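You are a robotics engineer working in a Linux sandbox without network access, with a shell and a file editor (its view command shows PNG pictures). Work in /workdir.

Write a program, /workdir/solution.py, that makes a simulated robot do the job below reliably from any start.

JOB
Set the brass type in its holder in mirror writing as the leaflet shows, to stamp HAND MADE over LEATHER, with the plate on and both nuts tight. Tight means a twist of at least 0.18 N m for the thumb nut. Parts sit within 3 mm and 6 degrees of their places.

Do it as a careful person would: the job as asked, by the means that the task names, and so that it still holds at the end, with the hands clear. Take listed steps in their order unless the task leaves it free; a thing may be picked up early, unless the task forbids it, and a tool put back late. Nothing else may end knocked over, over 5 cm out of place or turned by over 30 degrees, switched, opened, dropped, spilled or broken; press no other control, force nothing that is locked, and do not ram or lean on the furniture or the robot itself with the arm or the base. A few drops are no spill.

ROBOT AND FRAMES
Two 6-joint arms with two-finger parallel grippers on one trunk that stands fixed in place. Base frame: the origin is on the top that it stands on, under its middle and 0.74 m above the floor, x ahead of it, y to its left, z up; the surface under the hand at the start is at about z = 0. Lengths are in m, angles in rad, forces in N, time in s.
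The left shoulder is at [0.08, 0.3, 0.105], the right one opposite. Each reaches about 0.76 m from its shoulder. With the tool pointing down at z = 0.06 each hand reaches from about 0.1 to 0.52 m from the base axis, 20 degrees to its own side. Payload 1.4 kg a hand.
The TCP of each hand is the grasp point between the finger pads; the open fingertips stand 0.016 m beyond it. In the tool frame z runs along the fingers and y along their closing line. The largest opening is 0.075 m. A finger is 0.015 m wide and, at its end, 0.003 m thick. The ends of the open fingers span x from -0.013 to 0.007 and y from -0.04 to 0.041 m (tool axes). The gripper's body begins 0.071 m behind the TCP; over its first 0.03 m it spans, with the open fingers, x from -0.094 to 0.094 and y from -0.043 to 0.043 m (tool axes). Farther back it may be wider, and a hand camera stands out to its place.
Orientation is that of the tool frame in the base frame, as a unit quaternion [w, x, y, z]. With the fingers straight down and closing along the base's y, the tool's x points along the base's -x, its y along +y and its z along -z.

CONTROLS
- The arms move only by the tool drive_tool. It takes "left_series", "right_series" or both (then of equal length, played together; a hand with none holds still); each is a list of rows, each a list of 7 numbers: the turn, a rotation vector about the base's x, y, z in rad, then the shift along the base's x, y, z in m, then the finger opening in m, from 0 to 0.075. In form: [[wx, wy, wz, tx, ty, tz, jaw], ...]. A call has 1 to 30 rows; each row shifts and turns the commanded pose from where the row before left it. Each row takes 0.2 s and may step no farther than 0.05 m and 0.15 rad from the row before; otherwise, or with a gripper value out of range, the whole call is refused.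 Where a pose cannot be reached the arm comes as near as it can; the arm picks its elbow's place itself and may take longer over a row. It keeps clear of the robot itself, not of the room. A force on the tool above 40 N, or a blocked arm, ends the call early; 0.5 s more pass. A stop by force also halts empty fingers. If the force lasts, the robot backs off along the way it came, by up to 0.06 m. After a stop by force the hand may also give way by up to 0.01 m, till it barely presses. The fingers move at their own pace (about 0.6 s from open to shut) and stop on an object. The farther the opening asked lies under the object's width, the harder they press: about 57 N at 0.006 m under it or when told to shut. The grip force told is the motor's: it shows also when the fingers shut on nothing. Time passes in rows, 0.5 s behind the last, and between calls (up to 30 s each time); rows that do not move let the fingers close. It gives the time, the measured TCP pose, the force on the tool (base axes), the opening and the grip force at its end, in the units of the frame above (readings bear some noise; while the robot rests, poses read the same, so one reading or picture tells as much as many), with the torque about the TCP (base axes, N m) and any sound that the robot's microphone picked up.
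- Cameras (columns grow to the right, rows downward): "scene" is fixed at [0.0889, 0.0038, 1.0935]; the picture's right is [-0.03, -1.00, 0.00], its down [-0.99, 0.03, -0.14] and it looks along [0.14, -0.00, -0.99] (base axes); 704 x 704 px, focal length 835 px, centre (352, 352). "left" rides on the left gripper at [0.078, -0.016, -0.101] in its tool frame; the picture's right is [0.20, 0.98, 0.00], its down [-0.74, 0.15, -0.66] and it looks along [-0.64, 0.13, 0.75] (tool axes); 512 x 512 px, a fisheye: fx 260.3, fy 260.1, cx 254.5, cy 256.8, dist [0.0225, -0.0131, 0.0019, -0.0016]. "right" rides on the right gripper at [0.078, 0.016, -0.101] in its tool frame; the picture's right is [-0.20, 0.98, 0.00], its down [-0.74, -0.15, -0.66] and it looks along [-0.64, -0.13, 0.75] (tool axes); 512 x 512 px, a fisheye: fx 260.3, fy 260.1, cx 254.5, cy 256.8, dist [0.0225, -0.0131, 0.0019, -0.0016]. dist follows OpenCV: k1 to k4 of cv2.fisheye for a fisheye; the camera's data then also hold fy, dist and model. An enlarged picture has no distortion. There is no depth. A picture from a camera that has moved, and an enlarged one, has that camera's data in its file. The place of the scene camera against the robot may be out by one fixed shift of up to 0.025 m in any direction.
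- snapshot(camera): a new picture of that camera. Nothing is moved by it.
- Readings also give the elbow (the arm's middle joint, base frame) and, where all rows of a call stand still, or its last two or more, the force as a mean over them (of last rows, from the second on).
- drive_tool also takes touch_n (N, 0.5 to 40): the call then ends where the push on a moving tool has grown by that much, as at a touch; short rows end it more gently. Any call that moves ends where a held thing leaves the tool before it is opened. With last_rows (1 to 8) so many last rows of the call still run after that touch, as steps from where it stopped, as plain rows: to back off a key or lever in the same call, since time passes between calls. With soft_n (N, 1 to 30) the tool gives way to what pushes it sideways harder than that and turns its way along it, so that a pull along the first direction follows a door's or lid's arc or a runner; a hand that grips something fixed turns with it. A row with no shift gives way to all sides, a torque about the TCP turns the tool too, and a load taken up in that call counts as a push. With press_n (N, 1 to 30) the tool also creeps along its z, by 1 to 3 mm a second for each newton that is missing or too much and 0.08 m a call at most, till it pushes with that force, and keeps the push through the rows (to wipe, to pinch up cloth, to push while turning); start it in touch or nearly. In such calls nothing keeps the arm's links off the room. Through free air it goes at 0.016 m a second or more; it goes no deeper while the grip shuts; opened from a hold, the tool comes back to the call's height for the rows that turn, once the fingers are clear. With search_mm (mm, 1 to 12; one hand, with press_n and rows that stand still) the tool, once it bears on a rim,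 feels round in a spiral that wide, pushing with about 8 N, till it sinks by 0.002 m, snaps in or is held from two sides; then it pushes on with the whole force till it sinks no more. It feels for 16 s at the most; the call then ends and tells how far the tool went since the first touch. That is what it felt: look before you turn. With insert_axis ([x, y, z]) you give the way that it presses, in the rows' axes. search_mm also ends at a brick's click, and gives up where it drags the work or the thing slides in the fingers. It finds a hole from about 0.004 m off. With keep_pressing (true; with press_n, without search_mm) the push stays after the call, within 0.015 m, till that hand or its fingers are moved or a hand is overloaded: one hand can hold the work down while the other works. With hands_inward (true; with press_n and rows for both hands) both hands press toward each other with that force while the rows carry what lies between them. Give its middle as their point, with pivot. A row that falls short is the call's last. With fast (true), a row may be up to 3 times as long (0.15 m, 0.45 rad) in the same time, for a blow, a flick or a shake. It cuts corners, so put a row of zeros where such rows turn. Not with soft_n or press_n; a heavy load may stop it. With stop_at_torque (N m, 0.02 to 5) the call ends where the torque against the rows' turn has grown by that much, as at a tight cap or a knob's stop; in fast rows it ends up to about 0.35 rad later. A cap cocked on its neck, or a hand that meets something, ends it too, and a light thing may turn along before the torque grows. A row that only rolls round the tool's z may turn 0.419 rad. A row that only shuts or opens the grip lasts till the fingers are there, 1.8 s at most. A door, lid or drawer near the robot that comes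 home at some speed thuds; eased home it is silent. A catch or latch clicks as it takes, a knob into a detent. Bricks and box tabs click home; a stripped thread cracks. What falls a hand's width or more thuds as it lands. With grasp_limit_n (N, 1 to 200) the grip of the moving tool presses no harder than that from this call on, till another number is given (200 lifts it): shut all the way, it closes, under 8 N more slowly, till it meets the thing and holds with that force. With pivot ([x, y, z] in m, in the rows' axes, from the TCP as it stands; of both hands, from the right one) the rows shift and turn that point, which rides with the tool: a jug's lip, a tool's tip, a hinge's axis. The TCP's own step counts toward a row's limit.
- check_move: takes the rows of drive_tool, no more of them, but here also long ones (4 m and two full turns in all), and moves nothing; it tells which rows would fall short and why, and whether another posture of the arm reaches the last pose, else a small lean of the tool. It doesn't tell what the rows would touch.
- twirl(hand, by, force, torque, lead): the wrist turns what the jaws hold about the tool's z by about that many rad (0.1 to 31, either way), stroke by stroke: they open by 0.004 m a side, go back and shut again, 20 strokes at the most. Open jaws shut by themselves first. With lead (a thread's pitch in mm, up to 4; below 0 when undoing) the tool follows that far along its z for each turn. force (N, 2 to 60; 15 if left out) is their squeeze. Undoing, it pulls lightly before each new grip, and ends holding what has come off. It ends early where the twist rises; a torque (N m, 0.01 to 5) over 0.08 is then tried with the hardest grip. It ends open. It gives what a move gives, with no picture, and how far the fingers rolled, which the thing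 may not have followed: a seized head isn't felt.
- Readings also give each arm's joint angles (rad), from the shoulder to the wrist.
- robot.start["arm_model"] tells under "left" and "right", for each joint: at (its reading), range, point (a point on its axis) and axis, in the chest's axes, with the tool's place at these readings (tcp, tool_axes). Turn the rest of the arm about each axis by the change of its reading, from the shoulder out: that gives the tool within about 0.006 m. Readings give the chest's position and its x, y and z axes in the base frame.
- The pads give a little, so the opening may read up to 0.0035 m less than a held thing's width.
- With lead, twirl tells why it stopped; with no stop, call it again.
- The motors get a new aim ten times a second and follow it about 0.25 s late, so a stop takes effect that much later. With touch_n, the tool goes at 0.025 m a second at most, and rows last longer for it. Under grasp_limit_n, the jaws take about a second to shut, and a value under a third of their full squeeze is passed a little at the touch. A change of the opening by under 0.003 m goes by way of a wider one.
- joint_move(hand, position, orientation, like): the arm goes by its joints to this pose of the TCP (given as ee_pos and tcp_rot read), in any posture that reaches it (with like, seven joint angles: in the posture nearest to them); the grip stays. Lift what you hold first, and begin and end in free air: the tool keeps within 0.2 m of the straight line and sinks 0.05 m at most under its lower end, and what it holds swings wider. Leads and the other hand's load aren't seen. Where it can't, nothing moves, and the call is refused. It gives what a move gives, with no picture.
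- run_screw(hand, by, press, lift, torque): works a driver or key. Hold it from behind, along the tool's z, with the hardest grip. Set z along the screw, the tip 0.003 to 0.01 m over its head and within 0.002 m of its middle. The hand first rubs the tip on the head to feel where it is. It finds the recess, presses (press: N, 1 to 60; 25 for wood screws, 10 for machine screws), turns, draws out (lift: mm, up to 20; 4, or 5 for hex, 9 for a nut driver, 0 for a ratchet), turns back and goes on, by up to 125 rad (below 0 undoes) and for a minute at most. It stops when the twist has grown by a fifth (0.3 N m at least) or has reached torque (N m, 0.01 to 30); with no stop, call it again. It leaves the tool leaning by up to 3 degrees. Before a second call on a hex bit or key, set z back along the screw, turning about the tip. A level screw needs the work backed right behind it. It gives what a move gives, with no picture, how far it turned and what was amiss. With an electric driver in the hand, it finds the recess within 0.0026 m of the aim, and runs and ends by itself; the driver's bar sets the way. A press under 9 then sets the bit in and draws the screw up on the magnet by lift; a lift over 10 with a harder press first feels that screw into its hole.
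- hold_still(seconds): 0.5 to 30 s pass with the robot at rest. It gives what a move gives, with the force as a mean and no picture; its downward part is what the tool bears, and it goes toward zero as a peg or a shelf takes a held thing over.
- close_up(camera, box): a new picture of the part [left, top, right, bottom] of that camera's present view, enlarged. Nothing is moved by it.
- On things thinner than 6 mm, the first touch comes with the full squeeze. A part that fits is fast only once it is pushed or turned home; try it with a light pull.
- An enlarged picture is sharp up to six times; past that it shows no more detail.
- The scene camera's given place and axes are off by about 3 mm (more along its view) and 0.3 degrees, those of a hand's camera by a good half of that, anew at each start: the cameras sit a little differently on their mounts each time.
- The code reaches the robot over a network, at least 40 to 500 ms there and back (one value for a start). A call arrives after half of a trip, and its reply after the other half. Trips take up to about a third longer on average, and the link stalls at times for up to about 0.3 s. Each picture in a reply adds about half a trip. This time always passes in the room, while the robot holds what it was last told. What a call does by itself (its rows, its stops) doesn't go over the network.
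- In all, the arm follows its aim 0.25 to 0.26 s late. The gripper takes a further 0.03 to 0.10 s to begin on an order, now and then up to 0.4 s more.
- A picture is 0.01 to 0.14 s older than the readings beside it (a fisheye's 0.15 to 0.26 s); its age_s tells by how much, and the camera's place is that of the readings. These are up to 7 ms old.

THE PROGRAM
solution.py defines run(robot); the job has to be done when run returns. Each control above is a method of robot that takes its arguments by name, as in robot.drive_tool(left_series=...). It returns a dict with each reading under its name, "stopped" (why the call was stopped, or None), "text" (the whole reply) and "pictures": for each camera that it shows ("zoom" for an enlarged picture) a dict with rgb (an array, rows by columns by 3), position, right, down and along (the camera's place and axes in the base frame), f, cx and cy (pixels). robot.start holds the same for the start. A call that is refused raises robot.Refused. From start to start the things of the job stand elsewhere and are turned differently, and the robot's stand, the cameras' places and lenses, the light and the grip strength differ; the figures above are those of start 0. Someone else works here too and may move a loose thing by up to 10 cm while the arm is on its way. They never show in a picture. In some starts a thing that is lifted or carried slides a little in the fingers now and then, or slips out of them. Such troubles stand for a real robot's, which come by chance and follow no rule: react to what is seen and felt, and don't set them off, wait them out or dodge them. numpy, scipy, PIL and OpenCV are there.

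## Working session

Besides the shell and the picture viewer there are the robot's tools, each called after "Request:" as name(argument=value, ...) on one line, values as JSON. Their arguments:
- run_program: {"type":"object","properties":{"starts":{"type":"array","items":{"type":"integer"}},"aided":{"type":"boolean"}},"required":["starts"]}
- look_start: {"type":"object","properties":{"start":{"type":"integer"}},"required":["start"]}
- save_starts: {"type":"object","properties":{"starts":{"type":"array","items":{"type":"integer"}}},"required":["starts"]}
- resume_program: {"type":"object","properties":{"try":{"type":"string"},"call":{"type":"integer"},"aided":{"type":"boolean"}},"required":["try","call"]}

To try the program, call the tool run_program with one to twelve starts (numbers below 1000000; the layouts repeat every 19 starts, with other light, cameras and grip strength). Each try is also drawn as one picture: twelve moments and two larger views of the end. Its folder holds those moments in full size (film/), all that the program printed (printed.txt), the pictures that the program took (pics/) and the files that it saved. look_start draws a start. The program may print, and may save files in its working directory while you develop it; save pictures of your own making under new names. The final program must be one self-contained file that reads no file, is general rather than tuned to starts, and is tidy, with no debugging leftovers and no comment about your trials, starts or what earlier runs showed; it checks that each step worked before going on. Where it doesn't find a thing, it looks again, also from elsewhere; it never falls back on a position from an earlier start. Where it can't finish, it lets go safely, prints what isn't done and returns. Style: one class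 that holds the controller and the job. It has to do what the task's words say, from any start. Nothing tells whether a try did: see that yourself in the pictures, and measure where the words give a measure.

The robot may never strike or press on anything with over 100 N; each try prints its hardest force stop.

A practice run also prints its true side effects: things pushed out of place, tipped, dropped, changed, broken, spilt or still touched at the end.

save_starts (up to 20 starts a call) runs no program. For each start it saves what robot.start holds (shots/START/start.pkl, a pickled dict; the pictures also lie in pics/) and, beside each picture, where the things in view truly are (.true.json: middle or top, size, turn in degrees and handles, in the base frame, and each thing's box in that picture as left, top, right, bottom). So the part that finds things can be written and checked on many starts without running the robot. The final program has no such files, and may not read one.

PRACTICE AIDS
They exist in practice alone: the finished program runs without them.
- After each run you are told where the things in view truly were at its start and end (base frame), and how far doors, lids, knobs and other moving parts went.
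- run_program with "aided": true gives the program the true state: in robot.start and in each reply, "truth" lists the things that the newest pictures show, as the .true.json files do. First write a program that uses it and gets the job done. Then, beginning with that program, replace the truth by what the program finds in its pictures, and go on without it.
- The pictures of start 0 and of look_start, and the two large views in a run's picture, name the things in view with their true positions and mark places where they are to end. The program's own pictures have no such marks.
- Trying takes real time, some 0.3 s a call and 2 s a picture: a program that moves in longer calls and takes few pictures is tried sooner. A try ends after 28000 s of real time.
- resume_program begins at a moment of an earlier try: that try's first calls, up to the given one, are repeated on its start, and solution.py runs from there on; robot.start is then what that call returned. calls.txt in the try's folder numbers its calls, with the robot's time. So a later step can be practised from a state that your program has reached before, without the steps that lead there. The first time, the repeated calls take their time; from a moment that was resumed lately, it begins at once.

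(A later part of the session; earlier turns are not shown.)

```bash
cd /workdir && cat src/f_hand.py && cat src/g_motion.py
```

```text
# ---------------------------------------------------------------- the hand and its grips

WIDE_OPEN, FINGERTIP = 0.075, 0.0158
PAD = np.array([0.0, 0.0, 0.0115])      # the middle of what the fingertips pinch, in the tool's frame
FRICTION = np.array([0.002, 0.003, 0.002, 0.003, 0.003, 0.003])     # how far each joint trails its command
HOVER = 0.045                           # from how high the hand comes down on a place
LOOKOUT = 0.033                         # at what height it stops on the way, to look
GAP = 0.011                             # how much wider than a part the fingers open
RUN_UP = 0.006                          # how far behind a part they come down to push it
PEEP = 0.03                             # how far they open to let the camera see past them
PITCHES = np.radians([-29, -24, -13, 0, 7, 14, 21, 29, 37, 44, 51])         # above zero the camera's side is lowered

# One finger, shut; the rest of the hand as balls (x, y, z, radius).
FINGER = np.array([(x, y, FINGERTIP - h) for h in (0, 0.005, 0.01, 0.016, 0.024, 0.033, 0.044, 0.056)
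                   for x in np.linspace(-0.005 - 0.9 * h, 0.007, 3 + int(h / 0.008))
                   for y in (0, np.interp(h, (0, 0.028, 0.065), (0.0023, 0.007, 0.022)))])
FINGER_SOLID = hull(FINGER)
PALM = np.array([(x, y, -0.066, 0.017) for x in np.linspace(-0.095, 0, 5) for y in (-0.032, 0, 0.032)]
                + [(0.08, y, -0.105, 0.03) for y in (-0.008, 0.008)] + [(0.04, 0, -0.1, 0.025)]
                + [(-0.044, 0, z, 0.04) for z in (-0.11, -0.14, -0.17)])
FLOOR = np.array([[0.0, 0.0, 1.0, 0.0]])
POLE = [cylinder(0.05, (0, 0.048)), cylinder(0.036, (0, 0.11)), box((-0.35, 0.022), (-0.025, 0.025), (0.1, 0.8))]
ARM_BASES = {side: [cylinder(0.036, (0, 0.145), (0.06, 0.3 * side))] for side in SIDE.values()}
BODY = stacked(POLE + [s for solids in ARM_BASES.values() for s in solids])
# What the robot keeps apart, as balls: the hand with its camera's lead, and the shoulder with the upper arm.
WHOLE_HAND = np.r_[PALM * (1, 1.25, 1, 1) + (0, 0, 0, 0.004), [(0.04, y, -0.22, 0.045) for y in (-0.02, 0.02)]]
UPPER_ARM = np.r_[[(0, 0, 0, 0.044)], np.linspace((-0.029, 0, 0.037, 0.056), (0.048, 0, 0.218, 0.056), 8)]
ROOMY = 0.045       # with that much elbow room there is no need to ask the robot


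def finger_solids(tool, opening):
    return [(FINGER_SOLID * [1, s, 1, 1]) @ inv(tool @ shift(y=s * opening / 2)) for s in (1, -1)]


def arm_balls(arm, q, opening):
    """The hand and forearm in the world, as middles and radii."""
    places, tool = joint_frames(arm.side, q + joint_error(q, arm.error))
    finger = FINGER + [0, opening / 2, 0]
    points = np.r_[apply(tool, np.r_[finger, finger * [1, -1, 1], PALM[:, :3]]), np.linspace(places[2], places[3], 6)]
    return apply(inv(arm.from_world), points), np.r_[np.zeros(2 * len(finger)), PALM[:, 3], [0.045] * 6]


def elbow_room(arm, q):
    """About how far the hand is from where the robot would hold it back from its own arm or its body."""
    places, tool = joint_frames(arm.side, q)
    hand, radii = apply(tool, np.r_[WHOLE_HAND[:, :3], [PAD]]), np.r_[WHOLE_HAND[:, 3], 0.015]
    upper_arm = apply(pose(rz(q[0]) @ ry(q[1]), places[1]), UPPER_ARM[:, :3])
    own_arm = (np.linalg.norm(hand[:, None] - upper_arm, axis=2) - UPPER_ARM[:, 3]).min(1)
    forearm = gaps(BODY, np.linspace(places[2], places[3], 6)).min() - 0.025
    return min((np.minimum(gaps(BODY, hand), own_arm) - radii).min(), forearm)


def arm_solids(arm):
    """The links of an arm where it stands."""
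    places, tool = joint_frames(arm.side, arm.q)
    cube = box_corners(*[(-0.04, 0.04)] * 3)
    links = [hull(np.r_[a + cube, b + cube]) for a, b in zip(places[1:4], places[2:5])]
    return links + placed(tool, [box((-0.11, 0.11), (-0.06, 0.06), (-0.2, 0.02))])


def grips_on(kind, R):
    """The tool's poses, in the part's frame, for taking a part that rests with the turn R."""
    grips, up = [], R[2]
    lowest = (kind.corners @ up).min() + kind.floor_gap
    for axis, width, pinch, doubt in kind.holds:
        for y, pitch in itertools.product((axis, -axis), PITCHES) if abs(axis @ up) < 0.6 else ():
            z = -unit(up - y * (y @ up))
            tool = np.c_[np.cross(y, z), y, z] @ ry(-pitch)
            T = pose(tool, pinch - tool @ PAD)
            tip = apply(T, box_corners((-0.005, 0.007), (-width / 2, width / 2), (FINGERTIP,)))
            T[:3, 3] -= z * max(0, lowest - (tip @ up).min())
            grips.append(Record(pose=T, approach=T, width=width, opening=width + GAP, blind=False,
                                cost=doubt + 0.5 * (pitch - kind.best_pitch) ** 2))
            grips[-1].plain = grips[-1]
    return grips


def cramped_grips(grips, up):
    """The grips made off the middle, higher or askew; the closing fingers then square the part up."""
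    found = []
    for grip, aside, higher, skew, lean in itertools.product(grips, (0, 0.004, -0.004), (0, 0.003),
                                                             (0, 0.3, -0.3), (0, 0.28, -0.28)):
        level = np.cross(grip.pose[:3, 1], up)
        T = shift(*aside * level + higher * up) @ grip.pose
        pad = shift(*apply(T, PAD))
        found.append(changed(grip, pose=T, approach=pad @ pose(turn(skew * up) @ turn(lean * level)) @ inv(pad) @ T,
                             opening=grip.opening + 0.008 * (abs(skew) + abs(lean)),
                             cost=grip.cost + 60 * (abs(aside) + higher) + abs(skew) + 1.5 * abs(lean)))
    return found


def grabs_on(part, leans):
    """Grips across a part that lies any way, the best first; how it then sits in the fingers is not known."""
    corners, grabs = part.kind.corners @ part.pose[:3, :3].T, []
    axes = [part.pose[:3, :3] @ axis for axis, _, _, _ in part.kind.holds]
    narrowest = min(headings(np.eye(3), 180, 2), key=lambda R: np.ptp(corners @ R[:, 1]))
    width, to_part = min(width for _, width, _, _ in part.kind.holds), pose(part.pose[:3, :3].T)
    for heading, lean in itertools.product(headings(narrowest, 360, 15), leans):
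        R = heading @ rx(lean)
        across = corners @ R[:, 1]
        cost = 1.5 * math.acos(min(1, abs(axes @ R[:, 1]).max())) + 20 * np.ptp(across) + abs(lean)
        for pitch, aside, higher in itertools.product(PITCHES[1:-1:2], (0, 0.004, -0.004),
                                                      np.arange(-0.002, (corners @ R[:, 2]).max(), 0.003)):
            tool = R @ ry(-pitch) @ DOWN
            T = to_part @ pose(tool, R @ (aside, (across.min() + across.max()) / 2, higher) - tool @ PAD)
            grabs.append(Record(pose=T, approach=T, width=width, blind=True, opening=np.ptp(across) + GAP,
                                cost=cost + 70 * (abs(aside) + higher) + 0.5 * (pitch - 0.1) ** 2))
    return sorted(grabs, key=lambda grab: grab.cost)


def nudges_on(part, push):
    """The tool's poses, in the part's frame, from which the shut fingers can give it that push."""
    corners, way, nudges = part.kind.corners @ part.pose[:3, :3].T, unit(push), []
    across, to_part = np.cross(UP, way), pose(part.pose[:3, :3].T)
    for heading, lean, pitch in itertools.product(headings(np.eye(3), 360, 20), np.arange(-3, 4) * 0.28, PITCHES[1::2]):
        tool = heading @ rx(lean) @ ry(-pitch) @ DOWN
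        fingers = np.r_[FINGER, FINGER * (1, -1, 1)] @ tool.T
        height = corners[:, 2].min() + 0.003 - fingers[:, 2].min()
        low = fingers[fingers[:, 2] + height < corners[:, 2].max()]
        front = low[low @ way > (low @ way).max() - 0.002]
        behind = (corners @ way).min() - (front @ way).max() - RUN_UP
        cost = abs(lean) + 0.5 * pitch ** 2 + 100 * (front[:, 2].mean() - low[:, 2].min()) - 40 * np.ptp(front @ across)
        for aside in (0, 0.004, -0.004):
            T = to_part @ pose(tool, behind * way + (aside - (front @ across).mean()) * across + height * UP)
            nudges.append(Record(approach=T, opening=0.0, push=push + RUN_UP * way, cost=1 + cost + 80 * abs(aside)))
    return nudges


def settings_down(kind, stage, grip):
    """The part's poses for letting go at a stage: level, or tipped so far that the hand need not lean too much."""
    R = stage.pose[:3, :3]
    if kind is NUT_KIND and stage.rest == 1:        # on edge, any part of its rim may be down
        R = R @ rz(-np.pi / 2 - math.atan2(grip[1, 2], grip[0, 2]))
    tool = R @ grip[:3, :3]
    if abs(tool[2, 1]) > 0.25:
        return []
    pitch = math.atan2(-tool[2, 0], -tool[2, 2])
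    most = kind.tips[2] if stage.rest else abs(grip[:2, 1]) @ kind.tips[:2]
    tips = {pitch - min(max(pitch, low), high) for low, high in np.radians([(-20, 40), (-27, 44), (-33, 47)])}
    return [resting(kind.corners, turn(tool[:, 1] * tip) @ R, stage.pose[:3, 3], stage.floor)
            for tip in tips if abs(tip) < most]


def kind_of(name, shape, corners, fit, rests, spans, holds, **more):
    """A kind of part. Each hold is a closing line, the width along it, the point to pinch and a cost."""
    low, high = corners.min(0), corners.max(0)
    kind = Record(name=name, shape=shape, corners=corners, fit=fit, rests=rests, box=box(*zip(low, high)),
                  templates=None,
                  turns=[headings(R, span, 10) for R, span in zip(rests, spans)],
                  cloud=box_corners(*[np.linspace(a, b, 2 + int((b - a) / 0.014)) for a, b in zip(low, high)]),
                  holds=[(np.array(axis, float), width, np.array(pinch), cost) for axis, width, pinch, cost in holds],
                  **more)
    kind.grips = [grips_on(kind, R) for R in rests]
    return kind


# Heights over a part's seat: at entry it first meets the holder, it is pushed toward release, and within inside it is on.
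# Tipped by up to tips (upright about its x or y, or lying), it falls back. The hand seats it at a pitch within leans.
PIECE_KIND = kind_of("piece", PIECES[None], PIECE_CORNERS, fit_piece, PIECE_RESTS, (180, 360, 360, 180),
                     [((0, 1, 0), 0.0159, (0, 0, 0.0065), 0), ((1, 0, 0), 0.0159, (0, 0, 0.0055), 0.1),
                      ((0, 0, 1), 0.0253, (0, 0, 0), 0.3)],
                     tumbles=[swing(UP, z) @ R for z in directions(180) for R in headings(np.eye(3), 180, 15)], least_score=0.55,
                     floor_gap=0.0025, best_pitch=0.2, tips=(0.5, 0.39, 0.45), leans=(-0.3, 0.56),
                     entry=POCKET_DEPTH, inside=(-0.006, 0.0028), release=0.003)
NUT_KIND = kind_of("nut", NUT, NUT_CORNERS, fit_nut, NUT_RESTS, (10, 180),
                   [((*xy, 0), 2 * NUT_RADIUS, (0, 0, 0), 0) for xy in ring(1, 12)[:6]]
                   + [((0, 0, 1), 2 * NUT_HALF, (0, 0, 0), 0.3)],
                   tumbles=[swing(UP, z) for z in directions(400)[:200]], least_score=0.62,
                   floor_gap=0.003, best_pitch=0.0, tips=(0.7, 0.7, 0.27), leans=(-0.08, 0.08),
                   entry=0.009, inside=(-0.004, 0.0072), release=0.0005)
PLATE_KIND = kind_of("plate", PLATE, box_corners((-0.138, 0.138), (-0.0292, 0.0292), (-PLATE_THICKNESS, 0)),
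                     fit_plate, [np.eye(3)], (180,),
                     [((0, 1, 0), width, (x, 0, -0.002), 8 * abs(x) + cost) for x in (0, -0.03, 0.03)
                      for width, cost in ((2 * PLATE_HALF[1], 0), (0.0157, 0.3))],
                     least_score=0.55, floor_gap=-0.002, best_pitch=0.05, tips=(0.05, 0.05, 0), leans=(-0.45, 0.56),
                     entry=0.0175, inside=(-0.003, 0.0095), release=0.004)


def shape_of(part):
    return PIECES[part.letter] if part.kind is PIECE_KIND else part.kind.shape


# A piece is eased into its pocket by one corner. Each step: how far toward that corner along x and y and
# how high over the seat (mm), and how far it leans that way along x and y (rad).
EASING = np.array([(-1, -2, 13, 0.06, 0.11), (-2, -3.5, 13, 0.12, 0.22), (-2, -3.5, 10, 0.12, 0.22),
                   (-2, -3.5, 6.5, 0.12, 0.22), (0, -3.5, 6.5, 0.12, 0.22), (2, -3.5, 6, 0.12, 0.22),
                   (4, -3.5, 5.5, 0.12, 0.22), (4, -3.5, 5.5, 0.12, 0.22), (2, -2, 5, 0.06, 0.22),
                   (1, 0, 4.5, 0.03, 0.22), (1, 2, 4.5, 0, 0.22), (1, 4, 4.5, 0, 0.22), (1, 5, 4, 0, 0.22),
                   (0.5, 4, 3, 0, 0.15), (0.5, 3, 2, 0, 0.07), (0, 2, 0, 0, 0), (0, 0, -2, 0, 0)]) * (1e-3, 1e-3, 1e-3, 1, 1)


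def eased(seat, corner, x, y, z, lean_x, lean_y):
    """A piece's pose on the holder at one step of EASING toward the corner (the signs of x and y)."""
    foot = shift(*seat[:3, 3]) @ shift(z=PIECE_BOTTOM)
    R = rx(-lean_y * corner[1]) @ ry(lean_x * corner[0])
    return foot @ pose(R, (x * corner[0], y * corner[1], z)) @ inv(foot) @ seat


def nut_grip(pitch):
    """The tool's pose over a nut's seat while it turns the nut."""
    R = DOWN @ ry(-pitch)
    return pose(R, (0.002 + 0.006 * abs(pitch)) * UP - R @ PAD)


# The seats on the holder.
PLATE_SEAT = shift(z=PLATE_THICKNESS)
NUT_SEATS = {stud: shift(*stud, PLATE_SEAT[2, 3] + NUT_HALF) for stud in STUDS}
PIECE_SEATS = {pocket: shift(*pocket, -POCKET_DEPTH - PIECE_BOTTOM) for pocket in POCKETS}
NUT_GRIPPED, NUT_OPENING = 2 * NUT_RADIUS - 0.005, 2 * NUT_RADIUS + 0.014
STROKE_STEP = 0.135
FIRM, ENOUGH = 0.42, 0.29       # the twist to tighten to, and the one that will do if the work turns along first
HALF_TURN, OVERTURN = pose(rz(np.pi)), pose(rx(np.pi))
BAR_TO_RIM = 0.037      # how wide the plate is with one finger in a window
SAME_HALF_TURNED = ("H", "N", "*")
PATIENCE = 36       # so many steps in a row may bring the job no further


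class Trouble(Exception):
    """A step has not worked; the table has to be looked over again."""


class TypeSetter:
    """Sets the type, puts the plate on and tightens the nuts.

    The world is the scene camera's frame. Each arm is calibrated against it with its own camera,
    and every grip and insertion is aimed from a fresh picture of that camera.
    """

    def __init__(self, robot):
        self.robot = robot
        self.arms = [Record(name=name, side=side, error=np.zeros(len(ERROR_SPREAD)), from_world=np.eye(4),
                            lead=np.zeros(6), jaw=WIDE_OPEN, held=None, parked=False, calibrated=False,
                            lens=view_of(robot.start["pictures"][name])) for name, side in SIDE.items()]
        self.take_readings(robot.start)
        for arm in self.arms:
            arm.aim, arm.mount = arm.q, inv(true_tool(arm, arm.q)) @ arm.lens.read
        self.slab = self.leaflet = self.holder = self.plate = None
        self.holder_bed = None      # the holder's pose as it rests on the slab and the mat
        self.scene_shift = np.eye(4)
        self.parts = []             # the loose pieces and nuts
        self.doubted = []           # the places where a part was not found from close by
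        self.lost = []              # the places near which a part has been lost since the last search
        self.likely = None          # how likely a missing part is at each place of the table
        self.holder_sure = False    # whether the holder was found when it was last looked for
        self.type_checked = True    # whether the holder has been looked over since its type may have been upset
        self.filled = set()         # the pockets that hold their piece
        self.plate_on = False
        self.nuts_on = {}           # for each stud with a nut, whether that is tight
        self.shunned = []           # the arms and postures with which a step has failed
        self.barred = []            # those that the robot does not allow, with their elbow room
        self.unrest = 0.0           # grows while the job comes no further, so that plans vary
        self.last_trouble = None
        self.random = np.random.default_rng(0)

    # ------------------------------------------------------------ moving

    def take_readings(self, reply):
        for arm in self.arms:
            R = Rotation.from_quat(np.roll(reply[arm.name + "_tcp_rot"], -1)).as_matrix()
            arm.q = joint_angles(arm.side, pose(R, reply[arm.name + "_ee_pos"]))
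            arm.width, arm.torque = reply[arm.name + "_grip_width"], np.array(reply[arm.name + "_torque"])
        return reply

    def rows_for(self, arm, path, rest=1):
        """The rows that take the arm from its aim through the path, leading each joint by its friction."""
        poses = [joint_frames(arm.side, arm.aim + arm.lead)[1]]
        for q in path:
            arm.lead, arm.aim = np.clip(arm.lead + 1.5 * (q - arm.aim), -FRICTION, FRICTION), q
            poses.append(joint_frames(arm.side, q + arm.lead)[1])
        poses += poses[-1:] * rest
        return [np.r_[turn_of(B[:3, :3] @ A[:3, :3].T), B[:3, 3] - A[:3, 3], arm.jaw].tolist()
                for A, B in zip(poses, poses[1:])]

    def follow(self, arm, path, rest=1, **options):
        """Drives along a path of joint readings; tells whether it came to the end without a stop."""
        rows, arm.parked = self.rows_for(arm, path, rest), False
        for first in range(0, len(rows), 30):
            reply = self.take_readings(self.robot.drive_tool(**{arm.name + "_series": rows[first:first + 30]}, **options))
            if arm.held and arm.jaw == 0 and arm.width < arm.held.width - 0.007:
                note("slip", said(reply), true_tool(arm, arm.q)[:3, 3].round(3))
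                self.lose(arm.held.part, true_tool(arm, arm.q)[:3, 3])
                opening, arm.held, arm.aim = arm.held.width + 0.008, None, arm.q
                self.grip(arm, min(opening, WIDE_OPEN))
                raise Trouble("a part slipped out of the fingers")
            if reply["stopped"]:
                note("stopped", reply["stopped"], reply[arm.name + "_contact_force"])
                arm.aim = arm.q
                return False
        return True

    def move(self, arm, T, step=0.012, **options):
        """Takes the tool straight to the pose T."""
        start = true_tool(arm, arm.aim)
        way = twist_of(inv(start) @ T)
        n = math.ceil(max(np.linalg.norm(way[:3]) / step, np.linalg.norm(way[3:]) / 0.1, 1))
        first, last = readings_for(arm, start) - arm.aim, readings_for(arm, T)
        path = [readings_for(arm, start @ twist(way * k / n)) - first * (1 - k / n) for k in range(1, n)]
        return self.follow(arm, [*path, last], **options)

    @staticmethod
    def descent(arm, T, height):
        """The joint readings on a way down to that height over T that ends with each joint moving one set way.

        So the joints' friction leaves the same offset each time, and a measured miss can be aimed off.
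        """
        heights = np.linspace(HOVER - 0.008, height, 2 + int((HOVER - 0.008 - height) / 0.011))
        top, *path = [readings_for(arm, shift(z=z) @ T) for z in (HOVER, *heights)]
        way = np.where(top - path[0] > -0.002, 1, -1)
        return [path[0] + way * np.maximum(abs(top - path[0]), 0.014), *path]

    def hover(self, arm, T, opening=None):
        """Brings the hand over the pose T, to where it can look."""
        top, *path = self.descent(arm, T, LOOKOUT)
        self.travel(arm, top, opening, path)
        arm.aim = arm.q

    def come_down(self, arm, T, height=0.0):
        """Draws straight up from close by and comes down anew, to that height over the pose T."""
        path, here = self.descent(arm, T, height), true_tool(arm, arm.aim)
        rise = max(0.0, T[2, 3] + LOOKOUT - here[2, 3])
        up = [readings_for(arm, shift(z=z) @ here) for z in np.linspace(0, rise, 1 + int(rise / 0.01))[1:]]
        if not self.follow(arm, up + self.joint_path(arm, [[arm.aim, *up][-1], path[0]]) + path[1:]):
            raise Trouble("the hand was stopped on its way down")

    def home_in(self, arm, T, tries=2):
        """Makes up for what the hand lacks of the pose T, if that is much; gives the twist that is still lacking."""
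        for _ in range(tries):
            if apart(true_tool(arm, arm.q), T) > 0.0028:
                note("home in", (twist_of(inv(T) @ true_tool(arm, arm.q)) * MMDEG).round(1))
                arm.aim = arm.q
                self.move(arm, T, step=0.003)
        return twist_of(inv(true_tool(arm, arm.q)) @ T)

    def centre_on(self, arm, T):
        """Makes up for what the hand lacks of the pose T, but takes the push back if the hand does not follow it."""
        aim, start = arm.aim, true_tool(arm, arm.q)
        if np.linalg.norm(self.home_in(arm, T, tries=1)[:3]) > max(0.0028, 0.7 * apart(start, T)):
            self.move(arm, start, step=0.003)
            arm.aim = aim

    def lift(self, arm, height, step=0.012):
        if not self.move(arm, shift(z=height) @ true_tool(arm, arm.aim), step):
            raise Trouble("the hand was stopped as it rose")

    def grip(self, arm, opening, force=200):
        arm.jaw = opening
        self.follow(arm, [], rest=2, grasp_limit_n=force)

    @staticmethod
    def joint_path(arm, corners):
        """Joint readings from corner to corner, in steps that a row can take."""
        path = []
        for a, b in zip(corners, corners[1:]):
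            poses = [joint_frames(arm.side, q)[1] for q in np.linspace(a, b, 7)]
            steps = np.array([twist_of(inv(A) @ B) for A, B in zip(poses, poses[1:])]).reshape(-1, 2, 3)
            n = math.ceil(6 * (np.linalg.norm(steps, axis=2) / (0.033, 0.125)).max())
            path += list(np.linspace(a, b, n + 1)[1:])
        return path

    @staticmethod
    def raised(arm, q, rise, pull):
        """The joint readings with the tool higher, and drawn by up to pull toward the middle of the arm's reach."""
        tool = joint_frames(arm.side, q)[1]
        out = tool[:2, 3] - (0.06, 0.3 * arm.side)
        T = shift(*unit(out) * np.clip(0.25 - np.linalg.norm(out), -pull, pull), rise) @ tool
        return np.clip(joint_angles(arm.side, T), *EASY_REACH)

    def held_back(self, arm, path):
        """The last step of a path at which the robot would hold the arm back to keep it off itself, or -1."""
        steps = np.unique(np.linspace(0, len(path) - 1, 30).round().astype(int))
        rows = self.rows_for(changed(arm, aim=arm.q), [path[k] for k in steps], rest=0)
        listed = re.search(r"fall short: row ([\d, ]+)", self.robot.check_move(**{arm.name + "_series": rows})["text"])
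        note("check", arm.name, len(path), listed and listed[1])
        return steps[int(listed[1].split(",")[-1]) - 1] if listed else -1

    def allowed(self, arm, T, opening):
        """Whether the robot lets the hand come down to the pose T; if not, such postures are barred."""
        low, high = readings_for(arm, T), readings_for(arm, shift(z=HOVER) @ T)
        room = min(elbow_room(arm, low), elbow_room(arm, high))
        if room > ROOMY:
            return True
        outside = self.raised(arm, high, 0.02, 0.08)
        path = [*np.linspace(arm.q, outside, 12), *np.linspace(outside, high, 6)[1:], (low + high) / 2, low,
                low + 0.04 * (low - outside)]
        if self.held_back(changed(arm, jaw=opening), path) < len(path) - 4:
            return True
        self.barred.append((arm.name, low, room))
        return False

    def way_to(self, arm, goal):
        """The path to the joint readings goal that keeps best clear of everything."""
        room, start = self.obstacles(arm), arm.q
        width, wide_berth = arm.width if arm.held else max(arm.jaw, arm.width), 0.022 if arm.calibrated else 0.04
        at_start, at_goal = (self.clearance(arm, q, width, room, arm.held) for q in (start, goal))

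        def way(rise, pull, via=()):
            over = [self.raised(arm, q, rise, pull) for q in (start, goal)] if rise else []
            path = self.joint_path(arm, [start, *over[:1], *via, *over[1:], goal]) or [goal]
            free = np.array([self.clearance(arm, q, width, room, arm.held) for q in
                             np.r_[path, (np.r_[[start], path][:-1] + path) / 2]])
            own = np.array([elbow_room(arm, q) for q in path])
            return Record(path=path, least=free.min(), plain=own.min() > ROOMY and not via,
                          cost=100 * (np.maximum(wide_berth - np.r_[free, own], 0) ** 2).sum() + 0.2 * rise + 0.001 * len(path))

        ways = [way(*over) for over in ((0, 0), (0.035, 0), (0.015, 0.08), (0.07, 0.04), (0.12, 0.1))]
        good, bearable = min(wide_berth / 2, at_start - 0.003, at_goal - 0.003), min(0.0, at_start) - 0.002
        for least in [max(good, bearable)] * 60 + [bearable] * 15:
            if (best := min(ways, key=lambda way: way.cost)).least > least:
                note("travel", arm.name, len(best.path), "least %.3f" % best.least, len(ways))
                if best.plain or self.held_back(arm, best.path) < min(2, len(best.path) - 1):
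                    return best.path
                best.cost, best.least = np.inf, -np.inf
            via = np.clip((start + goal) / 2 + self.random.normal(0, 0.4, 6), *EASY_REACH)
            ways.append(way(self.random.choice((0, 0.015, 0.05)), self.random.choice((0, 0.08)), [via]))
        self.shunned.append((arm.name, goal))
        raise Trouble("there is no free way for the hand")

    def travel(self, arm, goal, opening=None, onward=()):
        """Goes to the joint readings goal, and on through more of them."""
        arm.aim, arm.jaw = arm.q, arm.jaw if opening is None else opening
        if not self.follow(arm, [*self.way_to(arm, goal), *onward]) \
                or apart(true_tool(arm, arm.q), true_tool(arm, arm.aim)) > 0.02:
            raise Trouble("the hand did not get where it was sent")

    @staticmethod
    def parking(arm):
        heading = 1.8 * arm.side
        place = (0.06 + 0.37 * math.cos(heading), 0.3 * arm.side + 0.37 * math.sin(heading), 0.12)
        return joint_angles(arm.side, pose(rz(heading) @ ry(-0.3) @ DOWN, place))

    def swing_aside(self):
        """Takes both arms from where they start out to the sides."""
        paths = [self.joint_path(arm, [arm.q, self.parking(arm)]) for arm in self.arms]
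        count = max(map(len, paths))
        self.take_readings(self.robot.drive_tool(**{arm.name + "_series": self.rows_for(arm, path, count - len(path))
                                                    for arm, path in zip(self.arms, paths)}))
        for arm in self.arms:
            arm.parked = True

    def park(self, but=None):
        """Takes the arms, but for that one, out to the sides."""
        for arm in self.arms:
            if arm is not but and not arm.parked:
                self.travel(arm, self.parking(arm))
                arm.parked = True

    # ------------------------------------------------------------ what is in the way

    def mounted(self, plate=True):
        """The solids of what has been put on the holder, in its frame."""
        solids = [s for pocket in self.filled for s in placed(PIECE_SEATS[pocket], PIECES[None].solids)]
        solids += placed(PLATE_SEAT, [PLATE_KIND.box]) * (plate and self.plate_on)
        return solids + [s for stud in self.nuts_on for s in placed(NUT_SEATS[stud], [cylinder(NUT_RADIUS, (-0.005, 0.01))])]

    def by_holder(self, T):
        return self.holder is not None and bool(beyond(self.holder, HOLDER_HALF, T[:3, 3]) < 0.03)

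    def stands(self):
        """The solids of the arms' bases and of the pole between them."""
        bases = [s for arm in self.arms for s in placed(inv(arm.from_world), ARM_BASES[arm.side])]
        return bases + placed(shift(*np.mean([arm.error[BASE_ERROR][:2] for arm in self.arms], axis=0)), POLE)

    def solids(self, without=None):
        """All that stands on the table, apart from the arms and that part."""
        loose = [part for part in self.parts + [self.plate] * (not self.plate_on) if part and part is not without]
        solids = self.stands() + placed(self.slab, SLAB.solids) + placed(self.leaflet, LEAFLET.solids)
        solids += placed(self.holder, HOLDER.solids + self.mounted()) if self.holder is not None else []
        return solids + [s for part in loose for s in placed(part.pose, PLATE.solids if part is self.plate else [part.kind.box])]

    def obstacles(self, arm=None, without=None):
        without = arm.held.part if arm and arm.held else without
        return stacked([FLOOR] + self.solids(without) + placed(self.slab, BARS))

    @staticmethod
    def clearance(arm, q, opening, room, held=None):
        """How far the arm, and what it holds, is from the nearest obstacle."""
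        points, radii = arm_balls(arm, q, opening)
        least = (gaps(room, points) - radii).min()
        if held:
            least = min(least, gaps(room, apply(true_tool(arm, q) @ held.pose, held.part.kind.cloud)).min())
        return float(least)
```

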